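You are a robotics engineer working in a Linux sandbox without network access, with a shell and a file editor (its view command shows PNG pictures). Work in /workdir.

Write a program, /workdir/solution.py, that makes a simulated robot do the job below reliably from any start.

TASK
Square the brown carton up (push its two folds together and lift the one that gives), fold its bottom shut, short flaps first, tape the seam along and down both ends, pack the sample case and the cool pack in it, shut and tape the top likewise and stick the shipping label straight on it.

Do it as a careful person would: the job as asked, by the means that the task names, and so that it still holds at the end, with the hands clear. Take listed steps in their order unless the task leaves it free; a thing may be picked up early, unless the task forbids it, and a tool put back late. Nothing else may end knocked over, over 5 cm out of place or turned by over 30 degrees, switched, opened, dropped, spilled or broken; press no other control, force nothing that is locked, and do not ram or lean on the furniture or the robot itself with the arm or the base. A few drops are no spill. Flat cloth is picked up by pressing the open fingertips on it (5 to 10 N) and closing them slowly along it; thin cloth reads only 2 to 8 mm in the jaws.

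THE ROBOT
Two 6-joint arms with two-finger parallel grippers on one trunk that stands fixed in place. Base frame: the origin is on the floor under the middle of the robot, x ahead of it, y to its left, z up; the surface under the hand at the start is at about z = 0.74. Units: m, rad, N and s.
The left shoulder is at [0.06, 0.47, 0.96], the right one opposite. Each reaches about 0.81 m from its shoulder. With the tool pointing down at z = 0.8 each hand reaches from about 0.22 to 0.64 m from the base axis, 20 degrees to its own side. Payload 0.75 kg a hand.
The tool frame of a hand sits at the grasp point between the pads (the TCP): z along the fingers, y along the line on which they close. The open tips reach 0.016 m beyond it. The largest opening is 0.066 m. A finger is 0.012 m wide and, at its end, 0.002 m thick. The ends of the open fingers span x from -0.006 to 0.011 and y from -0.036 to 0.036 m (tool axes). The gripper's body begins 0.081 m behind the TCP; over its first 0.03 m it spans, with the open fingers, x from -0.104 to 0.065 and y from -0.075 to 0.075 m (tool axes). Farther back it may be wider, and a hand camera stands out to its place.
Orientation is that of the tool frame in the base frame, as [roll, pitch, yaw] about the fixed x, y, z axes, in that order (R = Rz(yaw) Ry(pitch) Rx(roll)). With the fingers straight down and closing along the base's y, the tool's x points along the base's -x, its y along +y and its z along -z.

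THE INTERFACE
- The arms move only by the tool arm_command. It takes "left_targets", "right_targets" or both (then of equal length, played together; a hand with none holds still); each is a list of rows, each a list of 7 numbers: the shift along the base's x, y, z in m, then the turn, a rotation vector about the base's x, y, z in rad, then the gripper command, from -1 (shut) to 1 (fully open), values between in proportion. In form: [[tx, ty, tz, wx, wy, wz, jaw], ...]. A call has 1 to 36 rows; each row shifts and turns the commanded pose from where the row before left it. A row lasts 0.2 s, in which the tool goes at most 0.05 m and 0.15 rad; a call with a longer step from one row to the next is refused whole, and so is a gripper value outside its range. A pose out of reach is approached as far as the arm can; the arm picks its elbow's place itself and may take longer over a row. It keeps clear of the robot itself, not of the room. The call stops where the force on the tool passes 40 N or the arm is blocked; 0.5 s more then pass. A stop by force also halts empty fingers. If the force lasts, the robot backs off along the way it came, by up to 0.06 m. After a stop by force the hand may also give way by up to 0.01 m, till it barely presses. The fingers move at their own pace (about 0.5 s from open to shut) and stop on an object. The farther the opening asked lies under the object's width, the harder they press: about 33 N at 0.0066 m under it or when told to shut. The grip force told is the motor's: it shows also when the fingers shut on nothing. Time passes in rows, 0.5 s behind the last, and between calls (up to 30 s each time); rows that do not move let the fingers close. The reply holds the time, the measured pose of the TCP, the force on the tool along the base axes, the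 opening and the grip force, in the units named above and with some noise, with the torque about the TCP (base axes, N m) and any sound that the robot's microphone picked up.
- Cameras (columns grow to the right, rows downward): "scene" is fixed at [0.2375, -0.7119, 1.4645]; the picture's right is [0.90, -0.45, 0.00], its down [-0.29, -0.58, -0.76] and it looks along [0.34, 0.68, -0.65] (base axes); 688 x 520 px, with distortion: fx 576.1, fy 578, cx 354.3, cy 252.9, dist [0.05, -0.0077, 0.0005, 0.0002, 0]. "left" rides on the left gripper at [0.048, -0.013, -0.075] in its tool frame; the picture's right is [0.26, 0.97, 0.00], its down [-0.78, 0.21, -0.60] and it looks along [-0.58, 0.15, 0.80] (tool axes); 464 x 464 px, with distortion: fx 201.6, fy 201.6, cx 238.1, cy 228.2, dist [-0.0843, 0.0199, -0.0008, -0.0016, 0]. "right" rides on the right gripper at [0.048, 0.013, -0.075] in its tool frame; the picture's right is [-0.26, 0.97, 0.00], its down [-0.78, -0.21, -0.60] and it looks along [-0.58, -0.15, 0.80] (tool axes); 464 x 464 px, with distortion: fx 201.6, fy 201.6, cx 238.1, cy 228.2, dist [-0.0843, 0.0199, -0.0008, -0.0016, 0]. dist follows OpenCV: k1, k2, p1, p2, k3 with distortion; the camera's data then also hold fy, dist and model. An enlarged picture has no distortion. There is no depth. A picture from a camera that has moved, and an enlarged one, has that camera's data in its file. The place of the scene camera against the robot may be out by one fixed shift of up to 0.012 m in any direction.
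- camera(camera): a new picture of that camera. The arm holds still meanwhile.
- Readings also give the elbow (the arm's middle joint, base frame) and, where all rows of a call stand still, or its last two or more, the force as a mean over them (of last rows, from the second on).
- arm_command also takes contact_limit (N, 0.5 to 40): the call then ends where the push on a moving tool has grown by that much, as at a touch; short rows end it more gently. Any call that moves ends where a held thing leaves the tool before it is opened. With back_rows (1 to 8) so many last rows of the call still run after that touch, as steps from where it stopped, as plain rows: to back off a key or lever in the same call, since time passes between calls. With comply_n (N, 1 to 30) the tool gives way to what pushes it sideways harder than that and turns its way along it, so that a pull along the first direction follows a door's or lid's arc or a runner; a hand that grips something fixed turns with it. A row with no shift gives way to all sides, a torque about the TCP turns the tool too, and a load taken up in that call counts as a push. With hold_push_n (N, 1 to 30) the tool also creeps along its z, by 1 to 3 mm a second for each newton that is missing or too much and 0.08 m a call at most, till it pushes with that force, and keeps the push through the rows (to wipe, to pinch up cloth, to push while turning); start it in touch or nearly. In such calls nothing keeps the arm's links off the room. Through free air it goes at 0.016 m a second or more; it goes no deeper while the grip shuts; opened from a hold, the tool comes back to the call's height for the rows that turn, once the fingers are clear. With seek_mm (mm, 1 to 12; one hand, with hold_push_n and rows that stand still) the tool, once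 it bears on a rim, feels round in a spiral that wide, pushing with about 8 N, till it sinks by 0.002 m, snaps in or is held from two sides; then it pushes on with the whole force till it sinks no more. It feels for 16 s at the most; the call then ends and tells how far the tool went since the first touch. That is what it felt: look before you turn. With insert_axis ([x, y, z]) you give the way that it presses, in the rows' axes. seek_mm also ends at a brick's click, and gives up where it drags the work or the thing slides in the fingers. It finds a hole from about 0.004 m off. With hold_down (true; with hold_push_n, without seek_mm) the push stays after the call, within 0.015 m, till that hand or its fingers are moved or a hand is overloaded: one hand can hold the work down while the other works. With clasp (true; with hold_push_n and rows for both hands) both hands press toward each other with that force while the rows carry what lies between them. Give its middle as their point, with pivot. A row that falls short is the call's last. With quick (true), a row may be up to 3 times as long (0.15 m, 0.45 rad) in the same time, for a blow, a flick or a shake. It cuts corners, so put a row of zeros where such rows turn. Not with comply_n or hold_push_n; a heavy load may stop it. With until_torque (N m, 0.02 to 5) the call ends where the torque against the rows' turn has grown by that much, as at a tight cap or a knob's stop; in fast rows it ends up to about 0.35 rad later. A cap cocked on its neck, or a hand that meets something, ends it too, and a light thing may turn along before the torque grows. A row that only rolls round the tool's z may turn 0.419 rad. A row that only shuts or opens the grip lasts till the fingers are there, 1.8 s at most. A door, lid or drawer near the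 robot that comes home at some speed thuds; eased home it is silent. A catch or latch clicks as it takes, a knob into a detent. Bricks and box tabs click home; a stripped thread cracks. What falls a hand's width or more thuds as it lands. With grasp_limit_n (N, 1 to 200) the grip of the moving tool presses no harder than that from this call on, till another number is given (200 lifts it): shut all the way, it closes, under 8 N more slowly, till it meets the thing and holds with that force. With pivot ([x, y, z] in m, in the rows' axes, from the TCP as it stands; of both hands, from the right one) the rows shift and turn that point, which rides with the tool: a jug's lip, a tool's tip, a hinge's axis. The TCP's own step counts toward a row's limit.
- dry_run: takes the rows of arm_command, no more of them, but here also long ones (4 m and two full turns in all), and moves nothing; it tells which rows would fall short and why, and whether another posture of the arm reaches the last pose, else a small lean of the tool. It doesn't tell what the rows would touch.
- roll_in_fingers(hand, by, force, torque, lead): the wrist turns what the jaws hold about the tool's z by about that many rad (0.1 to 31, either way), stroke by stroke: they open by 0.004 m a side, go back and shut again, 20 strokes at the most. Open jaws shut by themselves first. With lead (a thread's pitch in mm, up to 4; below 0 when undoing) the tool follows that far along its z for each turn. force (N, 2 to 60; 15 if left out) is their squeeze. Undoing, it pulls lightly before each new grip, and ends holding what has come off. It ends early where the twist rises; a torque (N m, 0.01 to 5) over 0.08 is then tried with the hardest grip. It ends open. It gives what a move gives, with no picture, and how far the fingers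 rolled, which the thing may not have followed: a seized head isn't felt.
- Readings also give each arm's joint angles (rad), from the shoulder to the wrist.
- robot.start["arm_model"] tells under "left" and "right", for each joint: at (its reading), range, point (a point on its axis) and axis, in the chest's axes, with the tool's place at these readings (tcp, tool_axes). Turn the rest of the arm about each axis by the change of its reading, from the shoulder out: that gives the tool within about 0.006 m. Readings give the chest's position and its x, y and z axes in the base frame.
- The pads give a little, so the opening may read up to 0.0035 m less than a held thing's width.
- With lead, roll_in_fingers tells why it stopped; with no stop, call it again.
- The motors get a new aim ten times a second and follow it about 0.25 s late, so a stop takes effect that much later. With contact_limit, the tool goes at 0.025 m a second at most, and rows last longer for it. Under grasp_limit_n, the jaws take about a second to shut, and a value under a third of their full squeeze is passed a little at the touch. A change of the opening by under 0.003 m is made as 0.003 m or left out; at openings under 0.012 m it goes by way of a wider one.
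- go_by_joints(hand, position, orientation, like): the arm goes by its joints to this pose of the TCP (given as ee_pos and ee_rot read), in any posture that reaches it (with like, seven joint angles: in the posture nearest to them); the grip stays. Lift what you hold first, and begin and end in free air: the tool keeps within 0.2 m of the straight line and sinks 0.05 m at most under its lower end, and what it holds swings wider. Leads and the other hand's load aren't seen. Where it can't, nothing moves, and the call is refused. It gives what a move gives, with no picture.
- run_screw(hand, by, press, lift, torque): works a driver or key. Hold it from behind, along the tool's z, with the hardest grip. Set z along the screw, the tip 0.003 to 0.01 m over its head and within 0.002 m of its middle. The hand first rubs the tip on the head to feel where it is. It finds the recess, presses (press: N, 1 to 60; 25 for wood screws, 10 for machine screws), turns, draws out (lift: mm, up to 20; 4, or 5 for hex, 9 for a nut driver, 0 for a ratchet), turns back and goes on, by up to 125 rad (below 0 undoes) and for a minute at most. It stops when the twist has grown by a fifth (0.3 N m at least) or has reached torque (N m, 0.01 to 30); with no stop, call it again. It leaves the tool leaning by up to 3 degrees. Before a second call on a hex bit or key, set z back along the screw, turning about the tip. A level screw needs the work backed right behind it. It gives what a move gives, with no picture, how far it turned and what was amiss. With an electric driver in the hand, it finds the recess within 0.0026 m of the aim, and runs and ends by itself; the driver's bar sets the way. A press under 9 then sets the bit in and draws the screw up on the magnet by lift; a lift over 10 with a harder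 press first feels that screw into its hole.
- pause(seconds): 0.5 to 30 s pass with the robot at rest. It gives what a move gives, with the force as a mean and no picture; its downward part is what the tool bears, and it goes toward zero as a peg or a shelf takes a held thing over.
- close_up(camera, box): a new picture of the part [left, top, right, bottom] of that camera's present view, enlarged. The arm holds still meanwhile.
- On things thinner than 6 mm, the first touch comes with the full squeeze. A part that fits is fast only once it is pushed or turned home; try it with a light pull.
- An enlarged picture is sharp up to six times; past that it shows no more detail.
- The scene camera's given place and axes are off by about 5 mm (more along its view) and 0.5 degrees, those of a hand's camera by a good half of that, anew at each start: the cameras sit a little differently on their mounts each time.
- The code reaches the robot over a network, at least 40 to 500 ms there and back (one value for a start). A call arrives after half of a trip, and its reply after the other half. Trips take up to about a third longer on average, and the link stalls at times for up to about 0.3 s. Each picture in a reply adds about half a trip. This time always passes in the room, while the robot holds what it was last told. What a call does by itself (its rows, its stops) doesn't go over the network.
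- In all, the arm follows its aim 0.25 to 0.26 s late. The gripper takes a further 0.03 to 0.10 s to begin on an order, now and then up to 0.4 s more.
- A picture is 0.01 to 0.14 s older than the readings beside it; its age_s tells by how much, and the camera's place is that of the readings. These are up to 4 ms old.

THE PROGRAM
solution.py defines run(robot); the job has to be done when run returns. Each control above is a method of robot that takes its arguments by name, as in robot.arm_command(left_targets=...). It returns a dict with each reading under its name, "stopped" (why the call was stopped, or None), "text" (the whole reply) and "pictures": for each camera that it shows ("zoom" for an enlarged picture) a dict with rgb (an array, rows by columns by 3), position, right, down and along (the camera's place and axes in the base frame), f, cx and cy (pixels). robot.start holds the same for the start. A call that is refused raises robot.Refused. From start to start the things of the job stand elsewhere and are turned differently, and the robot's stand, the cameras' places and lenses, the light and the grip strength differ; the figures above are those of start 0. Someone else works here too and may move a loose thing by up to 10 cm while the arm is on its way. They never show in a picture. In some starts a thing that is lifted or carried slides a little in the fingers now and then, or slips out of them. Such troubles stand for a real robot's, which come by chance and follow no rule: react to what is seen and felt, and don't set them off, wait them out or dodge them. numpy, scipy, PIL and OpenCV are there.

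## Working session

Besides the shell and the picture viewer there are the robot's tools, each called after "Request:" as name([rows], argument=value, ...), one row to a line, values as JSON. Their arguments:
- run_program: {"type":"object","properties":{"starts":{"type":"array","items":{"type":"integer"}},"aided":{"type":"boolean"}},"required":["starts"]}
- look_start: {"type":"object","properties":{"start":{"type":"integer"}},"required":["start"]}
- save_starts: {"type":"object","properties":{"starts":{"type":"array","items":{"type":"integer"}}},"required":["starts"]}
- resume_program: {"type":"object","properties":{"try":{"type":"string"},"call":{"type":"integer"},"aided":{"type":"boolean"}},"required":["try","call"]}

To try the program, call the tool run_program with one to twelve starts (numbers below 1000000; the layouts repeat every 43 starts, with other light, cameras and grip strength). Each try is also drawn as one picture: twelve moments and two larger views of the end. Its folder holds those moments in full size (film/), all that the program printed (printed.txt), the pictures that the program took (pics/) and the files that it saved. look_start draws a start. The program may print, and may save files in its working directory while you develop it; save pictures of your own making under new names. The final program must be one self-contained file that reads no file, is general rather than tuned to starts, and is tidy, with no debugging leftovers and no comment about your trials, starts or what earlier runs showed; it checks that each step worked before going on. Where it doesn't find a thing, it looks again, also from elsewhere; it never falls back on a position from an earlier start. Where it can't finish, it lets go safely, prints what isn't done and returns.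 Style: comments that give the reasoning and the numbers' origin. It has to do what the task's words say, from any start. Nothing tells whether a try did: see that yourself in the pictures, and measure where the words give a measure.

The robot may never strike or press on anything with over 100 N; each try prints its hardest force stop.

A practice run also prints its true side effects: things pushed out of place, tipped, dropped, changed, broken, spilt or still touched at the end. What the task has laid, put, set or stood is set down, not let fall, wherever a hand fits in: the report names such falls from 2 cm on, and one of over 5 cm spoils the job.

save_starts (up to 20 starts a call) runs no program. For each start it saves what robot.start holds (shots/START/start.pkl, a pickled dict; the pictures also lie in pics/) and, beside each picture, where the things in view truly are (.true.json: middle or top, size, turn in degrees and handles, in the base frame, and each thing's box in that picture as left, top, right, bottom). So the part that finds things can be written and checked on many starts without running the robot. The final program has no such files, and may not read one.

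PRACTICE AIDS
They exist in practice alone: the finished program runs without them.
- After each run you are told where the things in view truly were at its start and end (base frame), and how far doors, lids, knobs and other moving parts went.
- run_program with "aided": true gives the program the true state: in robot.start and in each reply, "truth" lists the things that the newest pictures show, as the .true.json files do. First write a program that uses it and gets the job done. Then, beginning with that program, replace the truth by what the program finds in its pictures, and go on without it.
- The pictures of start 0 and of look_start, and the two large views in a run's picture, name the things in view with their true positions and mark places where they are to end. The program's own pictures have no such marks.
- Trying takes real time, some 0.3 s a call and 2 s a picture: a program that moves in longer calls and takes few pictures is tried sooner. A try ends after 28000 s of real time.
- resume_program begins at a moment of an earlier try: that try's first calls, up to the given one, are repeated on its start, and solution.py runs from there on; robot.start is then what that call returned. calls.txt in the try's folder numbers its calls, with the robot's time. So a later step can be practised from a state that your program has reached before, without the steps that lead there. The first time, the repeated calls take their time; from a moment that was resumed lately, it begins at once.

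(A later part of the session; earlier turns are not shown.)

```bash
cd /workdir; cat src/70_tape.py src/75_label.py src/85_job.py src/90_run.py
```

```text
# ---------------------------------------------------------------- taping
# The gun stands on its edge in the plane of the seam and is drawn toward the robot: up the far wall, along the top,
# down the near wall. Its slope is the angle by which the handle leans from the upright toward the robot.

GUN_GRASP = Pose(V(-0.042, -0.017, -0.008), lean(0, 0, -1), SHUT)
# How far it may slip in the fingers (tool axes): anyhow, and at work, where it keeps to its plane.
GUN_SLIP = (0.005, 0.0005, 0.003, 0.02, 0.1, 0.12)
GUN_CREEP = (0.005, 0.0005, 0.001, 0.01, 0.006, 0.12)
ROLLER = 0.0124
WALL = LENGTH / 2 + BOARD + ROLLER      # where the roller's axis is when it touches a short wall
TOP = BOARD / 2 + ROLLER                # and when it touches the shut long flaps
# For each short wall: the gun's slope, and the roller's lever below the grip.
AT_WALL = {FAR: (-10, 0.174), NEAR: (55, 0.132)}


def standing_up(lying, turn):
    """Poses that stand the gun on its edge while its nose rests on the table; lifted flat, it pivots in the fingers.
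    It keeps leaning to its plate, to land on that if it slips. A turn about the nose keeps the wrist off its limit."""
    nose, roller = Gun.roller - 0.029 * Z, drum(*Gun.roller[:2], 0.012, -0.029, 0.026)
    poses = [Pose(lying @ nose - R @ nose, R) for f in np.linspace(0, 1, 7)
             for R in [lying.R @ rz(rad(turn * f)) @ ry(rad(40 * f)) @ rx(rad(62 * f))]]
    return [pose.but(shift=(TABLE - (pose @ roller)[:, 2].min()) * Z) for pose in poses]


def gun_ways(lying, grasp):
    return {turn: [pose @ grasp for pose in poses + [poses[-1].but(shift=0.1 * Z)]]
            for turn in (0, -15, -30, -45, -60) for poses in [standing_up(lying, turn)]}


class Taping(Packing):
    gun_place = None        # where the gun belongs, while it is away from there
    bias = ZERO             # where the roller is reckoned to be less where it is, in the axes of the rim

    def hold_gun(self, grasp, lifted):
        self.hold('right', self.gun, grasp, 3.0 if lifted else 2.0, 0.03 * X if lifted else grasp.p, Gun.roller)

    def take_gun(self):
        gun, take = self.gun, GUN_GRASP.but(jaw=jaw_for(0.05))
        turn = self.approach(gun, lambda: gun.pose, ('right', 'scene'), right={
            turn: [take.but(shift=0.1 * Z), take] + [gun.pose.inv() @ pose for pose in way[::2] + way[-1:]]
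            for turn, way in gun_ways(gun.pose, GUN_GRASP).items()})['right']
        self.settle(dict(right=gun.pose @ take.but(shift=0.05 * Z)))
        self.confirm(gun, ('right', 'scene'))
        self.ease('right', gun.pose @ take)
        self.grip('right', SHUT)
        self.check_grip('right', gun)
        self.gun_place, way = self.gun_place or gun.pose, gun_ways(gun.pose, GUN_GRASP)[turn]
        self.hold_gun(GUN_GRASP, False)
        self.move(dict(right=way[:-1]), step=0.02, turn=0.08)
        self.hold_gun(GUN_GRASP, True)
        self.move(dict(right=way[-2].but(shift=0.04 * Z)))
        self.check_gun(GUN_SLIP)

    def check_gun(self, spread):
        if not self.measure_held('right', spread) or abs(rotvec(GUN_GRASP.R.T @ self.arm['right'].held[1].R)[1]) > rad(12):
            raise Trouble('the tape gun has slipped out of its plane')

    def return_gun(self):
        gun, arm = self.gun, self.arm['right']
        if self.gun_place and not arm.held:
            self.find(gun)
            if apart(gun.pose, self.gun_place) > 0.035:
                self.take_gun()
        if self.gun_place and arm.held:
            rated = {turn: self.rate('right', way[::-2]) for turn, way in gun_ways(self.gun_place, arm.held[1]).items()}
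            turn = max(rated, key=lambda turn: min(rated[turn][0], 0.15))
            self.travel('right', gun_ways(self.gun_place, arm.held[1])[turn][-1], rated[turn][1])
            self.measure_held('right', GUN_SLIP)
            way = gun_ways(self.gun_place, arm.held[1])[turn][-2::-1]
            self.settle(dict(right=way[0].but(shift=0.02 * Z)))
            self.move(dict(right=way[0]), step=0.005)
            self.hold_gun(arm.held[1], False)
            self.move(dict(right=way[1:]), step=0.02, turn=0.08)
            self.release('right', 0.055)
            gun.put(self.gun_place)
            self.move(dict(right=self.goal('right').but(shift=0.1 * Z)))
            self.find(gun, ('right', 'scene'))
            if apart(gun.pose, self.gun_place) > 0.035:
                raise Trouble('the tape gun is not back in its place')
        self.gun_place = None

    def gun_at(self, x, z, slope, push=(0, 0), twist=0):
        """The tool's pose for the roller's axis at (x, z) from the rim, twisted on about the grip by some degrees.
        A gun that has slipped out of its plane is turned back into it as far as the wrist allows."""
        arm, rim = self.arm['right'], self.carton.rim
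        seam = placed(*(rim @ (V(x, 0, z) + self.bias)), np.clip(rim.yaw, rad(-5), 0))
        gun, slip = seam.R @ ry(-rad(slope)) @ np.column_stack([-Z, X, -Y]), rotvec(arm.held[1].R @ GUN_GRASP.R.T)
        for share in (1, 0.66, 0.33, 0):
            R = gun @ rot(slip * V(share, share, 1)) @ GUN_GRASP.R
            pose = Pose(seam.p - R @ (arm.held[1].inv() @ Gun.roller), rot(seam.R @ Y * rad(twist)) @ R, SHUT,
                        seam.R @ V(push[0], 0, push[1]))
            if arm.follow([pose], arm.q)[1] > 0.04:
                break
        return pose

    def find_wall(self, wall, z):
        """Bring the roller up to a short wall until the wrist's torque shows 1 N, and reckon from there."""
        (slope, lever), end, arm = AT_WALL[wall], OUTWARD[wall][0], self.arm['right']
        self.settle(dict(right=self.gun_at(end * (WALL + 0.014), z, slope)), step=0.008)
        idle = self.twist('right')
        for gap in np.arange(0.011, -0.018, -0.003):
            pose = self.gun_at(end * (WALL + gap), z, slope)
            self.move(dict(right=pose))
            force = end * (idle - self.twist('right')) / lever
            if force > 1:
                # The pads give by 2 mm a newton.
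                lag = self.read('right') @ arm.point - pose @ arm.point
                self.bias = self.bias + X * (end * (gap + 0.002 * force) + lag[0])
                return idle
        raise Trouble('the roller does not meet the carton')

    def roll_on_wall(self, wall, heights):
        """Press the roller on a short wall and roll through the heights. The tape takes from 4 N on, and the handle
        gives in the fingers by up to 25 degrees, so the hand twists on until the wrist's torque shows 5 N. The soft arm
        is kept in its place meanwhile, and with it the roller. Tells the least force, and the last twist and shift."""
        (slope, lever), end = AT_WALL[wall], OUTWARD[wall][0]
        idle, twist, shift, forces = self.find_wall(wall, heights[0]), 0, ZERO, []
        for z in heights:
            for push in [5] * 2 if forces else [2, 4] + [5] * 10:
                pose = self.gun_at(end * WALL, z, slope, (-end * push, 0), end * twist)
                self.move(dict(right=pose.but(shift=shift)), step=0.005, turn=0.06)
                shift = np.clip(shift + 0.7 * (pose.p - self.read('right').p), -0.012, 0.012)
                force = end * (idle - self.twist('right')) / lever
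                if force > 4.9 or twist >= 28:
                    break
                if force < 1.5 and twist > 7:
                    raise Trouble('the roller has come off the wall')
                twist += 1.5 if push < 5 or forces else 3
            forces.append(force)
        return min(forces), end * twist, shift

    def roll_on_top(self, stops, level):
        """A millimetre makes 2 N here, so the level is taken from where the hand comes to rest."""
        for x in stops:
            pose = self.gun_at(x, level, 3, (0, -10))
            self.move(dict(right=pose), step=0.008)
            level += self.read('right').p[2] - pose.p[2]
            if abs(level - TOP) > 0.012:
                raise Trouble('the roller is not on the carton')
        return level

    def run_tape(self):
        carton, at = self.carton, self.gun_at
        tilt = 48 if carton.stance == 'legs' else 42

        def straddle(z, force=0, back=0):
            return carton.rim @ tip_at(V(-0.078, 0, z + 0.006 * np.sin(rad(tilt))), lean(tilt, -28), OPEN, V(back, 0, -force))

        def beside(z, force=0, y=0.05):
            return carton.rim @ tip_at(V(0.02, y, z + 0.0045), lean(48, -75, -1), SHUT, -force * Z)

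        def go(step, **ways):
            self.move(ways, step=step, turn=0.06)

        # With a finger on each, the left hand holds the long flaps shut and the carton in its place.
        self.approach(carton, lambda: carton.rim, ('scene', 'left'), left={0: [carton.rim.inv() @ straddle(z) for z in (0.1, 0)]})
        self.settle(dict(left=straddle(0.055)))
        go(0.005, left=[straddle(z, force) for z, force in ((0.025, 3), (0.012, 6), (0.003, 8), (0.002, 14))])
        if self.read('left').p[2] > self.goal('left').p[2] + 0.008:
            raise Trouble('the long flaps do not shut')
        carton.expect(upper=(90, 1))
        self.confirm(carton, ('scene', 'left'))
        go(0.005, left=self.goal('left').but(push=carton.rim.R @ V(3, 0, -14)))

        # The hanging gun sags by 4 mm less than the arm's model says.
        self.bias = V(0, 0, -0.004)
        way = [at(0.145, -0.04, -10).but(shift=-0.1 * Y), at(0.14, -0.05, -10), at(WALL, -0.05, -10, twist=20), at(WALL, 0, -10, twist=20),
               at(0.1, TOP, -3), at(-0.1, TOP, 3), at(-0.13, TOP, 55), at(-0.125, -0.06, 55, twist=-20), at(-WALL, -0.06, 28)]
        self.travel('right', way[0], self.rate('right', way, [carton])[1])
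        self.settle(dict(right=at(0.142, -0.055, -10)), step=0.015)
        self.check_gun(GUN_SLIP)
        far, _, _ = self.roll_on_wall(FAR, np.linspace(-0.052, -0.006, 4))

        # The roller cannot climb round an edge under load, so it is lifted round.
        go(0.005, right=[at(WALL, -0.003, -10), at(WALL, TOP + 0.008, -5)], left=self.goal('left').but(push=-14 * Z))
        self.check_gun(GUN_SLIP)
        self.settle(dict(right=at(0.093, TOP + 0.008, 0)))
        level = self.roll_on_top((0.093, 0.093, 0.09, 0.06, 0.03, 0, -0.035), TOP)

        # The tape holds the flaps now; the left hand makes way and holds the carton from the side.
        self.move(dict(left=[straddle(0.002), straddle(0.04), straddle(0.08).but(shift=0.14 * Y, jaw=SHUT)]))
        way = [beside(0.08, y=0.13), beside(0.02), beside(0)]
        self.travel('left', way[0], self.rate('left', way, [carton])[1])
        self.settle(dict(left=way[1]))
        go(0.005, left=[beside(0.002), beside(0.002, 16)])
        level = self.roll_on_top((-0.07, -0.097), level)
        go(0.005, right=[at(-0.097, level, 3), at(-0.102, level + 0.006, 3)])
        self.bias = self.bias + (level - TOP) * Z
        go(0.03, right=[at(-0.115, TOP + 0.008, 35), at(-0.133, TOP, 55)])
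        self.check_gun(GUN_CREEP)
        near, twist, shift = self.roll_on_wall(NEAR, np.linspace(-0.013, -0.06, 4))

        # Raising the handle brings the blade against the wall.
        for slope in (42, 36, 30, 25, 20):
            if not self.heard('snap'):
                go(0.03, right=at(-WALL, -0.06, slope, (3, 0), twist + 2).but(shift=shift))
        go(0.015, right=at(-0.15, -0.05, 30))
        if min(far, near) < 4.2:
            raise Trouble('the tape has not been pressed on the end walls')

    def tape_seam(self):
        if self.arm['right'].held:      # a run that went wrong may have wrenched it in the fingers
            self.return_gun()
        self.bring(BENCH, 0.015, 4)
        self.take_gun()
        self.run_tape()
        self.let_go()


# ---------------------------------------------------------------- the label

def label_pinch(pitch, azimuth):
    """The left fingers above and below the label's near left corner, which overhangs the feeder."""
    return Pose(V(-0.049, 0.038, 0), lean(90 - pitch, azimuth) @ rz(SQUARE), SHUT)


class Labelling(Taping):

    def peel_label(self):
        label = self.label

        def way(pitch, azimuth):
            pinch = label_pinch(pitch, azimuth).but(jaw=jaw_for(0.03))
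            back = pinch.but(shift=-0.04 * pinch.R[:, 2])
            return [back.but(shift=0.06 * Z), back, pinch] + [
                pinch.but(shift=V(x, 0, z), jaw=SHUT) for x, z in ((-0.005, 0.012), (-0.015, 0.03), (-0.03, 0.07), (-0.04, 0.11))]

        pitch, self.azimuth = self.approach(label, lambda: label.pose, ('scene', 'left'), left={
            (p, a): way(p, a) for a in (-75, -60, -45, -30) for p in (10, 16, 22)})['left']
        self.settle(dict(left=label.pose @ way(pitch, self.azimuth)[1]))
        self.confirm(label, ('scene', 'left'))
        way = [label.pose @ pose for pose in way(pitch, self.azimuth)]
        self.settle(dict(left=way[2]), step=0.01)
        self.grip('left', SHUT, 20)
        self.move(dict(left=way[3:]), step=0.006)
        [self.view(name) for name in CAMERAS]

    def stick_label(self):
        carton, pinch = self.carton, label_pinch(4, self.azimuth)
        self.find(carton)
        place = carton.rim @ placed(0, 0.02, BOARD / 2, 0)

        def held(x, z):
            return place @ pinch.but(shift=V(x, 0, z))

        def dab(x, y, z, force=0):
            return place @ tip_at(V(x, y, z + 0.002), lean(30, 90), SHUT, -force * Z)

        self.travel('left', held(0.013, 0.09), self.rate('left', [held(0.013, 0.09), held(0, 0.014)], [carton])[1])
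        self.settle(dict(left=held(0.013, 0.05)))
        [self.view(name) for name in CAMERAS]
        # The far end droops and lands first; drawing back as the hand sinks lays the rest without a buckle.
        self.move(dict(left=[held(0.012, 0.036), held(0.005, 0.025), held(0.001, 0.014)]), step=0.004)
        self.travel('right', dab(0.045, 0, 0.06), self.rate('right', [dab(0.045, 0, 0.06), dab(0.045, 0, 0), dab(-0.045, 0, 0)], [carton])[1])
        self.settle(dict(right=dab(0.045, 0, 0.015)))
        self.move(dict(right=[dab(0.045, 0, 0), dab(0.045, 0, 0, 6)]), step=0.005)
        self.grip('left', jaw_for(0.012))
        pose = self.goal('left')
        self.move(dict(left=[pose.but(shift=-0.05 * pose.R[:, 2]), pose.but(shift=0.05 * Z - 0.1 * pose.R[:, 2])]), step=0.008)
        # Stroking would drag the carton along, so the label is dabbed down strip by strip.
        self.move(dict(right=[dab(x, 0, z, force) for x in np.linspace(0.045, -0.05, 7)
                              for z, force in ((0.008, 0), (0, 0), (0, 6), (0, 0), (0.008, 0))][3:] + [dab(-0.05, -0.05, 0.08)]), step=0.008)

    def label_carton(self):
        self.peel_label()
        self.stick_label()
        self.rest(*HANDS)
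        [self.view(name) for name in CAMERAS]


# ---------------------------------------------------------------- the job

class Job(Labelling):

    def steps(self):
        """Each step begins by seeing how things stand, so it can be taken again if it goes wrong."""
        return [('find the things', self.survey),
                ('square the carton up', self.square),
                ('turn it bottom up', self.bottom_up),
                ("fold the bottom's short flaps", self.fold_bottom_ends),
                ("fold the bottom's long flaps", self.close_bottom),
                ('tape the bottom', self.tape_seam),
                ('lay the tape gun aside', self.return_gun),
                ('tip the carton on its end', partial(self.tip, 'end')),
                ('stand it upright', partial(self.tip, 'over')),
                ('open its top wide', self.open_top),
                ('pack the cool pack', partial(self.stow, self.pack, -0.015, 0.037, 18)),
                ('pack the sample case', partial(self.stow, self.case, -0.025, -0.028, -8)),
                ('fold the top shut', self.close_top),
                ('tape the top', self.tape_seam),
                ('put the tape gun back', self.return_gun),
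                ('stick the label on', self.label_carton),
                ('take the hands away', partial(self.rest, *HANDS))]

    def recover(self):
        with suppress(Trouble):
            self.let_go()
            if self.carton.seen:
                self.take_stock()

    def attempt(self, what, step):
        for _ in range(4):
            try:
                step()
                return True
            except Trouble as trouble:
                print('Could not %s: %s.' % (what, trouble))
                self.recover()
        return False

    def give_up(self):
        for step in (self.put_items_down, self.return_gun, self.let_go):
            with suppress(Trouble):
                step()


def run(robot):
    cv2.setNumThreads(1)
    job, undone = Job(robot), []
    steps = job.steps()
    for k, (what, step) in enumerate(steps):
        if not job.attempt(what, step):
            undone.append(what)
            # The work can go on with the gun out of its place, as long as it is out of the hand.
            if step != job.return_gun or job.arm['right'].held:
                job.give_up()
                undone += [what for what, _ in steps[k + 1:]]
                break
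    print('Not done: %s.' % '; '.join(undone) if undone else 'The carton is packed, taped and labelled.')
```

```bash
cd /workdir; cat src/30_vision.py
```

```text
# ---------------------------------------------------------------- seeing
# A thing is a list of convex solids, each (colour, corners), built from a few numbers. It is measured by
# moving those numbers until the solids' outline lies on the edges of that colour in all pictures at once.

# For each colour, the mix of R, G and B in which its edges stand out. With the table taken as white, the
# differences are blind to shadows on the table.
CONTRAST = dict(card=(1, 0, -1), orange=(1, 0, -1), blue=(-1, 0, 1), red=(1, -2, 1), roll=(1, 0, -1),
                white=(1, 1, 1), black=(-1, -1, -1))
# How far (m, rad) the cameras may be from where they are told to be. A hand: as in Arm.fault; the wrist joints
# are off by degrees. The scene camera: a shift and a turn. On top of that, from one picture to the next: SLIP.
FAULT = dict(hand=np.r_[rad([1.3, 0.5, 0.5, 2.5, 2.5, 3]), [0.007] * 3, [0.0015] * 3, [rad(0.4)] * 3],
             scene=np.repeat([0.01, rad(0.6)], 3))
SLIP = dict(hand=np.repeat([0.001, rad(0.25)], 3), scene=np.repeat([0.0005, rad(0.03)], 3))
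SAMPLE_STEP = 5         # px between the samples along an outline
EDGE_NOISE = 1.0        # px; more than a single edge's, as neighbouring samples err together


def given_pose(picture):
    return Pose(picture['position'], np.column_stack([picture[k] for k in ('right', 'down', 'along')]))


class Eye:
    """A camera: what carries it, its place on that, and the colour that the table has in its pictures."""

    def __init__(self, name, part, arm=None, told=nudged(np.zeros(6))):
        self.name, self.part, self.arm, self.kind = name, part, arm, 'hand' if arm else 'scene'
        self.told = self.mount = told
        self.white = None


class Optics:
    """The three cameras, and all that is known of their faults: one vector with its covariance."""

    def __init__(self, arms, told):
        self.eye = {h: Eye(h, slice(15 * i, 15 * i + 15), arms[h], told[h]) for i, h in enumerate(HANDS)}
        self.eye['scene'] = Eye('scene', slice(30, 36))
        self.fault = np.zeros(36)
        self.unknown = np.diag(np.concatenate([FAULT[e.kind] for e in self.eye.values()]) ** 2)
        # The faults are such that a hand pointing down over the table is within some millimetres of its reading.
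        rows = []
        for h, arm in arms.items():
            q = arm.solve(Pose(V(0.4, 0.15 * arm.side, 0.85), frame(-Z, x=-X)))
            rows.append(np.zeros((3, 36)))
            rows[-1][:, self.eye[h].part] = V(*[arm.tool(q, d).p - arm.tool(q).p for d in 1e-5 * np.eye(15)]).T / 1e-5
        J = np.vstack(rows) / 0.004
        self.covariance = self.unknown = np.linalg.inv(np.linalg.inv(self.unknown) + J.T @ J)

    def forget(self):
        self.covariance = self.unknown
        self.adopt(np.zeros(36))

    def learn(self, fit):
        """Keep what a fit has shown. A little is forgotten each time, as the faults also depend on the posture."""
        self.covariance = fit.covariance + 0.002 * self.unknown
        self.adopt(fit.fault)

    def adopt(self, fault):
        self.fault = fault
        for eye in self.eye.values():
            if eye.arm:
                arm = eye.arm
                arm.fault = self.fault[eye.part]
                arm.goal = arm.tool(arm.q).but(jaw=arm.goal.jaw, push=arm.goal.push)


class View:
    """One picture, without distortion and sorted into colours."""

    def __init__(self, optics, name, picture):
        self.optics, self.eye = optics, optics.eye[name]
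        self.raw = given_pose(picture) @ self.eye.told.inv()
        self.q = self.eye.arm.unchain(self.raw, self.eye.arm.q) if self.eye.arm else None
        self.f, self.c = V(picture['f'], picture.get('fy', picture['f'])), V(picture['cx'], picture['cy'])
        rgb = np.asarray(picture['rgb'], np.uint8)
        if 'dist' in picture:
            K = V((self.f[0], 0, self.c[0]), (0, self.f[1], self.c[1]), (0, 0, 1))
            rgb = cv2.undistort(rgb, K, V(*picture['dist']))
        self.size = V(*rgb.shape[1::-1])
        self.place()
        if self.eye.white is None:
            self.eye.white = self.table_colour(rgb)
        self.rgb = ((rgb + 1.0) / self.eye.white).astype(np.float32)
        self.masks = self.sort_colours()

    def carried(self, fault):
        return self.eye.arm.tool(self.q, fault) if self.eye.arm else self.raw @ nudged(fault)

    def place(self, fault=None, slip=np.zeros(6)):
        self.carrier = self.carried((self.optics.fault if fault is None else fault)[self.eye.part]) @ nudged(slip)
        self.camera = self.carrier @ self.eye.mount

    def sway(self):
        """How each fault shifts and turns what carries the camera, in its own axes."""
        fault, sway = self.optics.fault[self.eye.part], np.zeros((6, 36))
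        back = self.carried(fault).inv()
        moved = [back @ self.carried(fault + d) for d in 1e-4 * np.eye(len(fault))]
        sway[:, self.eye.part] = V(*[np.r_[m.p, rotvec(m.R)] for m in moved]).T / 1e-4
        return sway

    def project(self, points):
        d = (points - self.camera.p) @ self.camera.R
        return self.c + self.f * d[..., :2] / np.maximum(d[..., 2:], 0.02), d[..., 2]

    def sees(self, uv, depth, border=3):
        return (depth > 0.03) & (uv > border).all(-1) & (uv < self.size - 1 - border).all(-1)

    def on_level(self, uv, z):
        d = np.concatenate([(uv - self.c) / self.f, np.ones(uv.shape[:-1] + (1,))], -1) @ self.camera.R.T
        return self.camera.p + d * (z - self.camera.p[2]) / np.minimum(d[..., 2:], -0.05)

    def table_colour(self, rgb):
        """The commonest pale colour where the table must be."""
        x, y = np.meshgrid(np.arange(0.27, 0.75, 0.008), np.arange(-0.5, 0.6, 0.008))
        uv, depth = self.project(np.column_stack([x.ravel(), y.ravel(), np.full(x.size, TABLE)]))
        u, v = uv[self.sees(uv, depth)].astype(int).T
        p = cv2.blur(rgb, (5, 5))[v, u] + 1.0
        tint = np.log(p[:, ::2] / p[:, 1:2])
        pale = (p[:, 1] > 80) & (np.abs(tint - (-0.11, -0.03)) < 0.23).all(1)
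        if pale.sum() < 100:
            raise Trouble('the %s camera does not see the table' % self.eye.name)
        p, tint = p[pale], tint[pale]
        near = np.linalg.norm(tint[::10, None] - tint, axis=2) < 0.03
        return np.median(p[near[(near @ p[:, 1]).argmax()]], 0)

    def sort_colours(self):
        """Tints are log(R/G) and log(B/G): card (0.33, -0.43), tape (0.5, -0.9), sample case (0.75, -1.0),
        gun (1.1, -0.2), cool pack (-0.2, 0.15), label (0.12, -0.1); the robot is dark and nearly grey."""
        R, G, B = cv2.split(cv2.GaussianBlur(self.rgb, (0, 0), 0.8) + 0.01)
        r, b, top = np.log(R / G), np.log(B / G), np.maximum(np.maximum(R, G), B)
        warm = (r - b > 0.52) & (R - B > 0.07)
        red = (r > 0.25) & (r + b > 0.28) & (R > 0.1)
        orange = warm & ~red & (r > 0.59 - np.maximum(0, b + 0.75) * 0.35)
        card = warm & ~red & ~orange & (r > 0.2)
        masks = dict(card=card, orange=orange, red=red, roll=red | warm & (r - b > 0.98),
                     blue=(b - r > 0.17) & (b > 0.03) & (top > 0.2), white=(top > 0.85) & (r > 0.05) & ~warm,
                     black=(top < 0.36) & ~warm, dim=(top < 0.5) & ~warm)
        for colour, mask in masks.items():
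            square = np.ones((7, 7) if colour == 'dim' else (3, 3), np.uint8)       # blurred edges look dim too
            mask = cv2.morphologyEx(cv2.morphologyEx(mask.astype(np.uint8), cv2.MORPH_OPEN, square), cv2.MORPH_CLOSE, square)
            if colour in ('orange', 'blue', 'white'):       # these have print on them
                cv2.drawContours(mask, cv2.findContours(mask, cv2.RETR_EXTERNAL, cv2.CHAIN_APPROX_SIMPLE)[0], -1, 1, -1)
            masks[colour] = mask
        return masks

    def blank(self, solids):
        """Take these solids for part of the robot, whatever colour they reflect."""
        cover = cv2.dilate(sum(self.draw(solids).values()), np.ones((13, 13), np.uint8))
        self.masks = {colour: mask | cover if colour == 'dim' else mask & ~cover for colour, mask in self.masks.items()}

    def hidden(self, colour):
        """Where the robot may be in the way. White and black things are told by brightness alone."""
        return self.masks['dim'] * (colour not in ('white', 'black')) & ~self.masks[colour]

    def draw(self, solids, scale=1.0):
        """For each colour, the part of the picture that the solids cover."""
        covers = {}
        for colour, corners in solids:
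            cover = covers.setdefault(colour, np.zeros((self.size[::-1] * scale).astype(int), np.uint8))
            uv, depth = self.project(corners)
            if depth.max() > 0.03:
                cv2.fillConvexPoly(cover, cv2.convexHull((uv * scale * 8).astype(np.int32)), 1, shift=3)
        return covers

    def outline(self, solids):
        """Samples of the outline: their colours, the weights of the corners that they lie between, their places
        in the picture and the way out."""
        corners = np.vstack([c for _, c in solids])
        at, _ = self.project(corners)
        first, hulls, samples = 0, [], []
        for colour, own in solids:
            i = first + cv2.convexHull(at[first:first + len(own)].astype(np.float32), returnPoints=False)[:, 0]
            j = np.roll(i, -1)
            lengths = np.linalg.norm(at[j] - at[i], axis=1)
            normals = (at[j] - at[i])[:, ::-1] * (1, -1) / (lengths[:, None] + 1e-9)
            hulls.append((colour, normals, (normals * at[i]).sum(1)))
            for a, b, normal, count in zip(i, j, normals, np.minimum(80, lengths / SAMPLE_STEP + 0.5).astype(int)):
                samples += [(len(hulls) - 1, a, b, (k + 0.5) / count, *normal) for k in range(count)]
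            first += len(own)
        samples = V(*samples).reshape(-1, 6)
        (owner, a, b), share, out = samples[:, :3].astype(int).T, samples[:, 3], samples[:, 4:]
        colours = np.array([colour for colour, _ in solids])[owner]
        weights = np.eye(first)[a] * (1 - share[:, None]) + np.eye(first)[b] * share[:, None]
        uv, depth = self.project(weights @ corners)
        keep = self.sees(uv, depth, 5)
        for colour, normals, limits in hulls:
            for beyond in (0.1, 3):
                keep &= (colours != colour) | ((uv + beyond * out) @ normals.T > limits).any(1)
        return colours[keep], weights[keep], uv[keep], out[keep]

    def edges(self, colour, uv, out, reach):
        """How far outward of each sample the colour ends (nan: nowhere near), and which samples can be judged."""
        t = np.arange(-reach - 3, reach + 4)
        line = uv[:, None] + t[:, None] * out[:, None]
        inside, hidden = sample(self.masks[colour], line) > 0, sample(self.hidden(colour), line, 1) > 0
        ends = inside[:, 2:-4] & inside[:, 3:-3] & ~inside[:, 4:-2] & ~inside[:, 6:] & ~hidden[:, 5:-1] & ~hidden[:, 6:]
        cost = np.where(ends, np.abs(t[3:-3] + 0.5), np.inf)
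        rough = t[3:-3][cost.argmin(1)] + 0.5
        # To a fraction of a pixel: the middle of the contrast's fall.
        s = np.arange(-3.5, 4)
        line = uv[:, None] + (rough[:, None] + s)[..., None] * out[:, None]
        fall = np.maximum(0, -np.diff(sample(self.rgb, line, smooth=True) @ V(*CONTRAST[colour]), axis=1)) ** 2 + 1e-12
        offset = np.where(ends.any(1), rough + fall @ (s[1:] - 0.5) / fall.sum(1), np.nan)
        behind = sum(sample(self.masks[c], uv - 3 * out) for c in ('card', 'orange', 'blue') if c != colour) * ~inside[:, reach]
        return offset, ~hidden[:, reach:reach + 7].any(1) & (behind == 0)


def table_edge(views):
    """The x at which the table begins; its edge runs across in front of the robot."""
    xs, ys = np.arange(0.17, 0.4, 0.002), np.arange(-0.45, 0.3, 0.005)
    points = np.stack([*np.meshgrid(xs, ys, indexing='ij'), np.full((len(xs), len(ys)), TABLE)], -1)
    count = 0
    for view in views:
        uv, depth = view.project(points)
        R, G, B = np.log(sample(view.rgb, uv, smooth=True) + 0.01).transpose(2, 0, 1)
        count = count + (view.sees(uv, depth) & (G > -0.5) & (np.abs(R - G) < 0.08) & (np.abs(B - G) < 0.08)).sum(1)
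    rise = [count[k:k + 6].sum() - 2 * count[k - 6:k].sum() for k in range(6, len(xs) - 6)]
    return xs[6 + int(np.argmax(rise))]


def sample(image, uv, beyond=0, smooth=False):
    flat = uv.reshape(-1, 1, 2).astype(np.float32)
    if not len(flat):
        return np.zeros(uv.shape[:-1] + image.shape[2:])
    parts = [cv2.remap(image, flat[k:k + 30000], None, cv2.INTER_LINEAR if smooth else cv2.INTER_NEAREST, borderValue=beyond)
             for k in range(0, len(flat), 30000)]
    return np.concatenate(parts).reshape(uv.shape[:-1] + image.shape[2:])


class Fit:
    """The numbers of a shape that suit the pictures best, how sure each is, and how much of the outline was met.
    The cameras' faults and slips are solved for as well, unless the shape is fixed to the hand that looks."""

    def __init__(self, shape, guess, spread, views, reaches=(20, 12, 8, 5, 3, 3), in_hand=False):
        optics, n = views[0].optics, len(guess)
        start = np.r_[guess, optics.fault, np.zeros(6 * len(views))]
        prior = np.linalg.inv(block_diag(np.diag(V(*spread) ** 2), optics.covariance,
                                         *[np.diag(SLIP[view.eye.kind] ** 2) for view in views]))
        sways = [np.hstack([view.sway(), np.eye(6 * len(views))[6 * i:6 * i + 6]]) * (not in_hand) for i, view in enumerate(views)]
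        state = start
        for reach in reaches:
            for view, slip in zip(views, state[n + 36:].reshape(-1, 6)):
                view.place(state[n:n + 36], slip)
            J, offsets, judged = self.measure(shape, state[:n], views, sways, reach)
            J, e, step = J[np.isfinite(offsets)], offsets[np.isfinite(offsets)], 0 * state
            # Edges that belong to something else lose their weight round by round.
            for scale in (reach, reach / 2, reach / 4):
                w = 1 / (1 + ((e - J @ step) / scale) ** 2) / max(EDGE_NOISE, reach / 2) ** 2
                normal = prior + J.T @ (w[:, None] * J)
                step = np.linalg.solve(normal, J.T @ (w * e) - prior @ (state - start))
            state = state + step
        covariance = np.linalg.inv(normal)
        self.x, self.spread = state[:n], np.sqrt(np.diag(covariance)[:n])
        self.fault, self.covariance = state[n:n + 36], covariance[n:n + 36, n:n + 36]
        self.met = int((np.abs(np.nan_to_num(offsets, nan=9))[judged] < 2.5).sum())
        self.share = self.met / max(1, judged.sum())

    @staticmethod
    def measure(shape, x, views, sways, reach):
        """The edges' offsets from the outline, and how the outline moves with each unknown."""
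        solids = shape(x)
        corners = np.vstack([c for _, c in solids])
        moves = [(np.vstack([c for _, c in shape(x + d)]) - corners) / 1e-4 for d in 1e-4 * np.eye(len(x))]
        Js, offsets, judged = [np.zeros((0, len(x) + sways[0].shape[1]))], [np.zeros(0)], [np.zeros(0, bool)]
        for view, sway in zip(views, sways):
            colours, weights, uv, out = view.outline(solids)
            camera, carrier, points = view.camera, view.carrier, weights @ corners
            depth = (points - camera.p) @ camera.R[:, 2]
            slope = np.column_stack([out * view.f, -(out * (uv - view.c)).sum(1)]) / depth[:, None] @ camera.R.T
            J = np.column_stack([(slope * (weights @ move)).sum(1) for move in moves]
                                + [-np.hstack([slope @ carrier.R, np.cross(points - carrier.p, slope) @ carrier.R]) @ sway])
            for colour in sorted(set(colours)):
                mine = colours == colour
                offset, plain = view.edges(colour, uv[mine], out[mine], reach)
                Js.append(J[mine])
                offsets.append(offset)
                judged.append(plain)
        return np.vstack(Js), np.concatenate(offsets), np.concatenate(judged)


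def search(shape, guess, views, yaws):
    """A rough place from nothing: the shape is tried on every patch of its colour, at each of the yaws, and the
    best tries are shifted and turned until they cover the most of that colour and the least of anything else."""
    solids, gains, tries = shape(V(*guess)), [], []
    colour = solids[0][0]
    for view in views:
        view.place()
        size = tuple((view.size / 4).astype(int))
        gains.append({c: cv2.resize(2.0 * view.masks[c] + view.hidden(c) - 1, size, interpolation=cv2.INTER_AREA)
                      for c in {c for c, _ in solids}})
        _, _, stats, centres = cv2.connectedComponentsWithStats(view.masks[colour])
        for k in 1 + np.argsort(-stats[1:, 4])[:3]:
            for yaw in yaws:
                middles = [p.mean(0) for c, p in shape(V(0, 0, yaw, *guess[3:])) if c == colour]
                for middle in middles if len(middles) < 3 else [np.mean(middles, 0)]:
                    x, y, _ = view.on_level(centres[k], middle[2]) - middle
                    if stats[k, 4] > 60 and 0.1 < x < 0.9 and abs(y) < 0.8:
                        tries.append(V(x, y, yaw, *guess[3:]))

    def gain(x):
        solids = shape(x)
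        return sum(g[c][cover > 0].sum() for view, g in zip(views, gains) for c, cover in view.draw(solids, 0.25).items())

    def climb(x):
        best = gain(x)
        for step in (0.04, 0.02, 0.01, 0.005):
            moves = [s * d for d in np.eye(len(x))[:3] * V(step, step, 6 * step)[:, None] for s in (1, -1)]
            for _ in range(8):
                value, k = max((gain(x + d), k) for k, d in enumerate(moves))
                if value <= best:
                    break
                best, x = value, x + moves[k]
        return best, x

    return [x for _, x in sorted(map(climb, sorted(tries, key=gain)[-3:]), key=lambda t: -t[0])]
```

```bash
cd /workdir; cat src/35_things.py; cat dev/debug.py
```

```text
# ---------------------------------------------------------------- the things
# Sizes in m, measured in pictures of them.

BOARD = 0.0036
LENGTH, WIDTH, HEIGHT = 0.21, 0.145, 0.101      # the carton's inside
FLAP, SLIT = 0.073, 0.0035
NEAR, FAR, LEFT, RIGHT = range(4)               # its walls and flaps, with x along the seam and z out of the upper end
OUTWARD = (-X, X, Y, -Y)
REACH = (V(LENGTH, LENGTH, WIDTH, WIDTH) + BOARD) / 2       # from its middle to the middle of each wall
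SQUARE = np.pi / 2
CUBE = V(*[(x, y, z) for x in (-1, 1) for y in (-1, 1) for z in (-1, 1)])


def block(middle, half, axes=np.eye(3)):
    return middle + (CUBE * half) @ axes


def drum(u, v, radius, low, high):
    a = np.arange(24) * np.pi / 12
    return np.vstack([np.column_stack([u + radius * np.cos(a), v + radius * np.sin(a), np.full(24, w)]) for w in (low, high)])


def fingers(tool, width):
    """The last 25 mm of both fingers."""
    sections = ((TIP, (-0.0012, 0.0088), 0.002), (TIP - 0.025, (-0.006, 0.0147), 0.0094))
    return [('black', tool @ V(*[(x, s * (width / 2 + y), z) for z, xs, thick in sections for x in xs for y in (0, thick)]))
            for s in (1, -1)]


class Thing:
    """A rigid thing that lies on the table. x holds its place and yaw, and for some things more."""
    level = TABLE           # the height of its frame
    turns = rad(np.arange(-180, 180, 20))       # the turns from its last yaw that a search tries
    loose = V(0.02, 0.02, 0.15)         # how far x may have changed since it was last seen
    solids, boxes = [], []              # in its own axes: what it looks like, and what the hands must keep out of
    least_share = 0.6       # of its outline that has to be met
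    thickness = 0           # between the fingers

    def __init__(self, name):
        self.name, self.x, self.seen = name, np.zeros(len(self.loose)), False

    def frame(self, x):
        return placed(x[0], x[1], self.level, x[2])

    @property
    def pose(self):
        return self.frame(self.x)

    def put(self, pose):
        self.x = np.r_[pose.p[:2], pose.yaw, self.x[3:]]

    def shape(self, x):
        return self.shape_at(self.frame(x))

    def shape_at(self, pose):
        return [(colour, pose @ corners) for colour, corners in self.solids]

    def bounds(self):
        return [(self.pose @ Pose(V(*middle), np.eye(3)), V(*half)) for middle, half in self.boxes]


class Item(Thing):
    """A box with rounded edges; x also holds the height of what it lies on."""
    turns = rad(np.arange(-80, 90, 20))
    loose = V(0.02, 0.02, 0.15, 0.002)

    def __init__(self, name, colour, size, radius):
        super().__init__(name)
        self.half, self.thickness = V(*size) / 2, size[1]
        self.x[3] = TABLE + 0.004
        bulges = ((1, 0, 0), (0, 1, 0), (0, 0, 1), (1, 1, 0), (1, 0, 1), (0, 1, 1))
        self.solids = [(colour, np.vstack([CUBE * (self.half - 0.0006 - radius + radius * unit(d)) for d in bulges]))]
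        self.boxes = [(ZERO, self.half)]

    def frame(self, x):
        return placed(x[0], x[1], x[3] + self.half[2], x[2])


class Gun(Thing):
    """Axes: x from the handle to the roller, y to the blade's side, z along the roller."""
    level = TABLE + 0.029
    roller = V(0.1415, -0.0505, 0)
    least_share, thickness = 0.74, 0.022
    solids = [('red', np.vstack([block(V(-0.0885, -0.017, 0), (0.0635, *half)) for half in ((0.009, 0.0135), (0.011, 0.0115))])),
              ('red', drum(0.037, 0.009, 0.0355, 0.0235, 0.0245)), ('roll', drum(0.037, 0.009, 0.053, -0.024, 0.0245))]
    boxes = [((-0.089, -0.017, -0.006), (0.065, 0.012, 0.023)), ((0.027, 0.009, 0), (0.063, 0.054, 0.029)),
             ((0.115, -0.04, 0), (0.04, 0.024, 0.029))]


class Label(Thing):
    """On its feeder. x runs from the end that overhangs to the blue heading."""
    level = TABLE + 0.0746
    solids = [('blue', block(V(0.0485, 0, 0), (0.0095, 0.0385, 1e-4))), ('white', block(V(-0.009, 0, 0), (0.048, 0.0385, 1e-4)))]
    boxes = [((0.026, 0, -0.0375), (0.06, 0.06, 0.0375)), (ZERO, (0.057, 0.038, 0.001))]
    least_share = 0.5


class Carton(Thing):
    """x also holds the angle between a long and a short wall, and how far the upper and the lower flaps are folded in.
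    It lies as a 'tube' on a long wall, stands on the 'legs' of its open flaps, lies on an 'end' or stands 'upright';
    that is the same as turned 'over', but for which end counts as the upper one."""
    turns = rad(np.arange(-75, 76, 15))
    loose = np.r_[0.02, 0.02, 0.15, rad(0.3), np.full(8, rad(0.2))]
    least_share = 0.7

    def __init__(self, name):
        super().__init__(name)
        self.stance, self.x[2:4] = 'tube', (-SQUARE, rad(2))
        self.former = []        # while it is being turned: the state that it may fall back into

    @property
    def state(self):
        return self.stance, self.x, self.loose

    @state.setter
    def state(self, state):
        self.stance, self.x, self.loose = state

    def variants(self):
        """The states that a step which went wrong may have left."""
        states = self.former + [self.state]
        if self.stance == 'tube':
            changes = [dict(corner=(corner, 20)) for corner in (2, 40, 85)]
        elif self.stance == 'end' or self.former:
            changes = []
        else:
            short = np.maximum(self.upper[:LEFT], 75)
            changes = [dict(upper=(upper, 20)) for upper in (self.upper, (*short, *self.upper[LEFT:]), (*short, 45, 45))]
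        for change in changes:
            self.expect(**change)
            states.append(self.state)
        return states

    def expect(self, stance=None, corner=None, upper=None, lower=None):
        """Angles are given in degrees, as what is expected and by how much that may be off."""
        self.stance, self.x, self.loose = stance or self.stance, self.x.copy(), self.loose.copy()
        for part, angles in ((slice(3, 4), corner), (slice(4, 8), upper), (slice(8, 12), lower)):
            if angles is not None:
                self.x[part], self.loose[part] = rad(angles[0]), rad(angles[1])

    def frame(self, x, stance=None):
        spot, stance = placed(x[0], x[1], TABLE, x[2]), stance or self.stance
        if stance == 'tube':       # here x and y are the middle of the lower wall, and the bottom end faces the robot
            return spot @ Pose(V(WIDTH / 2 * np.cos(x[3]), 0, BOARD + WIDTH / 2 * np.sin(x[3])), rx(SQUARE))
        if stance == 'end':
            return spot @ Pose((LENGTH / 2 + BOARD) * Z, ry(-SQUARE))
        if stance == 'over':
            return spot @ Pose((HEIGHT + BOARD) / 2 * Z, ry(np.pi))
        return spot.but(shift=(HEIGHT / 2 + (FLAP if stance == 'legs' else BOARD / 2)) * Z)

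    @property
    def spot(self):
        return placed(self.x[0], self.x[1], TABLE, self.x[2])

    @property
    def rim(self):
        """The middle between the hinges of the upper long flaps."""
        return self.pose.but(shift=HEIGHT / 2 * Z)

    @property
    def upper(self):
        return deg(self.x[4:8])

    def panels(self, x):
        across = V(np.cos(x[3]), np.sin(x[3]), 0)
        walls = [(s * LENGTH / 2 * X, across, WIDTH, s * np.cross(across, Z), HEIGHT / 2 - BOARD) for s in (-1, 1)]
        walls += [(s * WIDTH / 2 * across, X, LENGTH, s * Y, HEIGHT / 2) for s in (1, -1)]
        for (middle, along, length, out, half), *angles in zip(walls, x[4:8], x[8:12]):
            middle = middle + out * BOARD / 2
            yield middle, V(length / 2, BOARD / 2, half), V(along, out, Z)
            for end, a in zip((Z, -Z), angles):
                way, face = end * np.cos(a) - out * np.sin(a), out * np.cos(a) + end * np.sin(a)
                yield middle + end * half + way * FLAP / 2, V(length / 2 - SLIT, BOARD / 2, FLAP / 2), V(along, face, way)

    def shape(self, x):
        K = self.frame(x)
        return [('card', K @ block(*panel)) for panel in self.panels(x)]

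    def bounds(self):
        corners = np.vstack([block(*panel) for panel in self.panels(self.x)])
        low, high = corners.min(0), corners.max(0)
        return [(self.pose @ Pose((low + high) / 2, np.eye(3)), (high - low) / 2)]



# ======== debug harness
import sys, pickle, time, types, os, io, traceback
np.set_printoptions(precision=3, suppress=True, linewidth=200)
_m=sys.modules.setdefault('sol',types.ModuleType('sol'))
def _register():
    for k,v in list(globals().items()):
        if isinstance(v,type) and k[0].isupper() and v.__module__==Pose.__module__ and k!='Rotation': setattr(_m,k,v)
    for v in list(vars(_m).values()):
        if isinstance(v,type): v.__module__='sol'
def mm(v): return re.sub(r' +',' ',str(np.round(np.asarray(v)*1e3).astype(int))).replace('[ ','[')
def ints(v): return re.sub(r' +',' ',str(np.round(np.asarray(v)).astype(int))).replace('[ ','[')
NAMES={'carton':'brown carton','tape gun':'red tape gun'}
class DJob(Job):
    verbose=False; moved=None
    def __init__(s,robot):
        s.n=0; s.T={}; s.fresh={}; s.npic=0; s.hist=[]; s.note(robot.start); super().__init__(robot)
    def note(s,r):
        if r.get('truth') is not None and (r.get('truth') or not s.fresh):
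            s.fresh={t['name'].replace('brown carton ',''):t for t in r['truth']}; s.T.update(s.fresh)
    def state(s): return {k:v for k,v in s.__dict__.items() if k not in('robot','hist','verbose')}|{'reply':{k:v for k,v in s.reply.items() if k!='pictures'}}
    def call(s,name,**k):
        r=super().call(name,**k); s.n+=1; s.note(r)
        s.hist.append((s.n,name,k,{a:b for a,b in r.items() if a not in('pictures','truth')}))
        if name in('camera','close_up'): s.npic+=1
        why=(r.get('stopped') or '')+' '.join(l for l in r['text'].split('\n') if 'out of reach' in l)
        if why and 'as was asked' not in why: print('  STOP',s.n,why[:160])
        for l in r['text'].split('\n'):
            if 'heard' in l and 'rip' not in l: print('  [%d]'%s.n,l[:100])
        return r
    def move(s,ways,*a,**k):
        r=super().move(ways,*a,**k)
        if s.verbose and k.get('step')!=.048: s.show('mv',['right'] if 'right' in ways and s.arm['right'].held else list(ways))
        return r
    def errors(s,thing):
        t=s.T.get(NAMES.get(thing.name,thing.name))
        if not t: return ''
        if thing is s.carton:
            if thing.stance=='tube': return 'e%s %.1f'%(mm(thing.x[:2]-t['centre'][:2]),deg(wrap(thing.x[2]-rad(t['yaw']))))+' | '+s.flaps()
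            try: l,r=[V(*s.T[k+' wall']['centre']) for k in HANDS]
            except KeyError: return ''
            return 'e%s %.1f'%(mm(thing.pose.p-(l+r)/2),deg(wrap(thing.x[2]-np.arctan2(*(r-l)[1::-1]),np.pi)))+' | '+s.flaps()
        return 'e%s %.1f'%(mm(thing.pose.p-t['centre']),deg(wrap(thing.x[2]-rad(t['yaw']+90*(thing is s.label)),np.pi)))
    def flaps(s):
        o=''
        for k,t in sorted(s.T.items()):
            if 'now' in t and abs(t['now'])>=1 and k not in ('right wall','left wall'): o+=''.join(w[0] for w in k.split()[:2])+':%d '%(t['now'] if k!='back wall' else 180-t['now'])
        return o
    def measure(s,thing,views,*a,**k):
        t=s.T.get(NAMES.get(thing.name,thing.name))
        if t and thing.seen and thing is not s.carton and norm(thing.x[:2]-t['centre'][:2])>.03: s.moved!=thing.name and setattr(s,'moved',thing.name) is None and print('  MOVED',thing.name,mm(V(*t['centre'][:2])-thing.x[:2]))
        x0=thing.x.copy(); was=thing.seen
        FITS.clear(); t0=time.process_time(); ok=super().measure(thing,views,*a,**k); f=FITS[-1] if FITS else None
        x=thing.x
        if ok and was and norm(x[:2]-x0[:2])>.03: print('  JUMP',thing.name,mm(x[:2]-x0[:2]))
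        print('  [%d] %s %s %s'%(s.n,'saw' if ok else 'MISSED',thing.name,''.join(w.eye.name[0] for w in views)),' '.join('%.2f/%d'%(f.share,f.met) for f in FITS),
              (mm(x[:2])+' %.0f '%deg(x[2])+(ints(deg(x[3:8]))+' ' if thing is s.carton else '')+s.errors(thing)) if ok else '')
        LOOKS.append(pickle.dumps(dict(n=s.n,ok=ok,thing=thing,fit=f,pictures=[(w.eye.name,w.n,w.q) for w in views],optics=s.optics,T=s.T)))
        return ok
    def view(s,name):
        w=super().view(name); w.n=s.n; return w
    def rate(s,h,way,skip=()):
        r=super().rate(h,way,skip); s.last_rate=getattr(s,'last_rate',[])[-30:]+[r[0]]; return r
    def approach(s,thing,origin,cameras=CAMERAS,**o):
        c=super().approach(thing,origin,cameras,**o)
        print('  approach',{h[0]:(k,int(100*s.rate(h,[origin()@p for p in o[h][k]],[thing])[0])) for h,k in c.items()}); return c
    def roller(s):
        a=s.arm['right']; T=s.read('right'); G=T@a.held[1].inv(); K=s.carton.rim
        o='est%s s%.0f'%(mm(K.inv()@(G@Gun.roller)),deg(np.arctan2(G.R[0,0],-G.R[2,0])))
        g=s.fresh.get('red tape gun')
        try:
            c=V(*g['centre']); d=unit(V(*g['handles'][0])-c); w=-T.R[:,2]; w=unit(w-d*(w@d)); e=np.cross(w,d); u=-.984*d+.178*e; v=-.178*d-.984*e
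            l,r=[V(*s.T[k+' wall']['centre']) for k in HANDS]; Kt=Pose((l+r)/2+HEIGHT/2*Z,K.R)
            o+=' true%s s%.0f'%(mm(Kt.inv()@(c+Gun.roller[0]*u+Gun.roller[1]*v)),deg(np.arctan2(u[0],-u[2])))
        except (KeyError,TypeError): pass
        return o+' T%.2f w%.0f'%(s.twist('right'),1e3*s.width('right'))
    def measure_held(s,h,*a,**k):
        ok=super().measure_held(h,*a,**k); f=FITS[-1]; th,g=s.arm[h].held
        print('  [%d] held %.2f/%d d%s %s'%(s.n,f.share,f.met,mm(f.x[:3]),ints(deg(f.x[3:]))),s.roller() if th is s.gun else ''); return ok
    def roll_on_wall(s,*a):
        n=len(s.hist); r=super().roll_on_wall(*a); print('  [%d] WALL %.1f tw%.0f sh%s rips%d b%s'%(s.n,r[0],r[1],mm(r[2]),sum('rip' in l for x in s.hist[n:] for l in x[3]['text'].split('\n') if 'heard' in l),mm(s.bias)),s.roller()); return r
    def find_wall(s,*a):
        r=super().find_wall(*a); print('  [%d] FOUND idle%.2f'%(s.n,r),s.roller()); return r
    def recover(s):
        print('  RETRY',s.n,np.round(getattr(s,'last_rate',[])[-4:],2)); s.show(); s.pic(); v=s.verbose; s.verbose=False; super().recover(); s.verbose=v
    def pic(s,cam='scene'): return s.call('camera',camera=cam)['pictures'][cam]
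    def zoom_at(s,p,half=0.2):
        c=SCENE[0]; d=np.asarray(p)-c['position']; z=d@c['along']
        u=c['cx']+c['f']*(d@c['right'])/z; v=c['cy']+c['f']*(d@c['down'])/z; w=half*c['f']/z
        try: s.call('close_up',camera='scene',box=[int(b) for b in (max(0,u-w*1.33),max(0,v-w),min(688,u+w*1.33),min(520,v+w))])
        except s.robot.Refused: pass
    def show(s,tag='',hands=HANDS):
        o='  [%d] %s'%(s.n,tag)
        if hands==['right'] and s.arm['right'].held and s.arm['right'].held[0] is s.gun: return print(o,s.roller(),'rip'*s.heard('rip'))
        for h in hands:
            r=s.read(h); g=s.goal(h); o+=' |%s%s e%s F%s w%.0f'%(h[0],mm(r.p),mm(r.p-g.p),ints(s.reply[h+'_contact_force']),1e3*s.width(h))
        c=s.fresh.get('brown carton')
        print(o,('C%s y%d t%s '%(mm(c['centre']),c['yaw'],c['tilt'])+s.flaps()) if c else '')
FITS=[]; LOOKS=[]; SCENE=[]
_fit=Fit.__init__
def _init(self,*a,**k): _fit(self,*a,**k); FITS.append(self)
Fit.__init__=_init
RESUME=None; UNTIL=99; VERBOSE=(); SNAP=(6,7,8,11,12,14,16)
def extra(b):
    if UNTIL<99: return
    for h in HANDS:
        for k in range(2): b.view_from_elsewhere(h,b.carton.pose.p,.25)
        b.rest(h)
def run(robot):
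    cv2.setNumThreads(1); sys.stdout=open('log.txt','w',buffering=1); _register(); states={}; first=0
    if RESUME:
        old=pickle.load(open(f'/workdir/runs/{RESUME[0]}/states.pkl','rb')); first=RESUME[1]
        states={k:v for k,v in old.items() if k=='scene' or k<first}; SCENE.append(old['scene'])
        b=DJob.__new__(DJob); b.__dict__.update(pickle.loads(old[first])); b.robot=robot; b.hist=[]; b.npic=0
    else:
        b=DJob(robot); SCENE.append({k:v for k,v in robot.start['pictures']['scene'].items() if k!='rgb'})
    states['scene']=SCENE[0]; t0=time.time()
    try:
        for i,(what,step) in enumerate(b.steps()):
            if i<first: continue
            states[i]=pickle.dumps(b.state()); print('== %d %s (call %d, t %.0f, real %.0f)'%(i,what,b.n,b.reply['t'],time.time()-t0))
            if i>=UNTIL: break
            b.verbose=i in VERBOSE
            if not b.attempt(what,step) and (step!=b.return_gun or b.arm['right'].held): b.verbose=False; b.give_up(); raise Trouble('gave up')
            b.verbose=False
            if i in SNAP: b.zoom_at(b.carton.pose.p,.15)
        else:
            states[i+1]=pickle.dumps(b.state()); print('== %d ALL DONE (call %d, t %.0f, real %.0f)'%(i+1,b.n,b.reply['t'],time.time()-t0))
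        extra(b)
    except Trouble as e:
        print('TROUBLE',b.n,e,np.round(getattr(b,'last_rate',[])[-6:],2)); b.show(); b.pic(); b.pic('left'); b.pic('right')
    except Exception: print('CRASH',traceback.format_exc()[-900:])
    finally:
        pickle.dump(b.hist,open('hist.pkl','wb')); pickle.dump(states,open('states.pkl','wb')); pickle.dump(LOOKS,open('looks.pkl','wb'))
```

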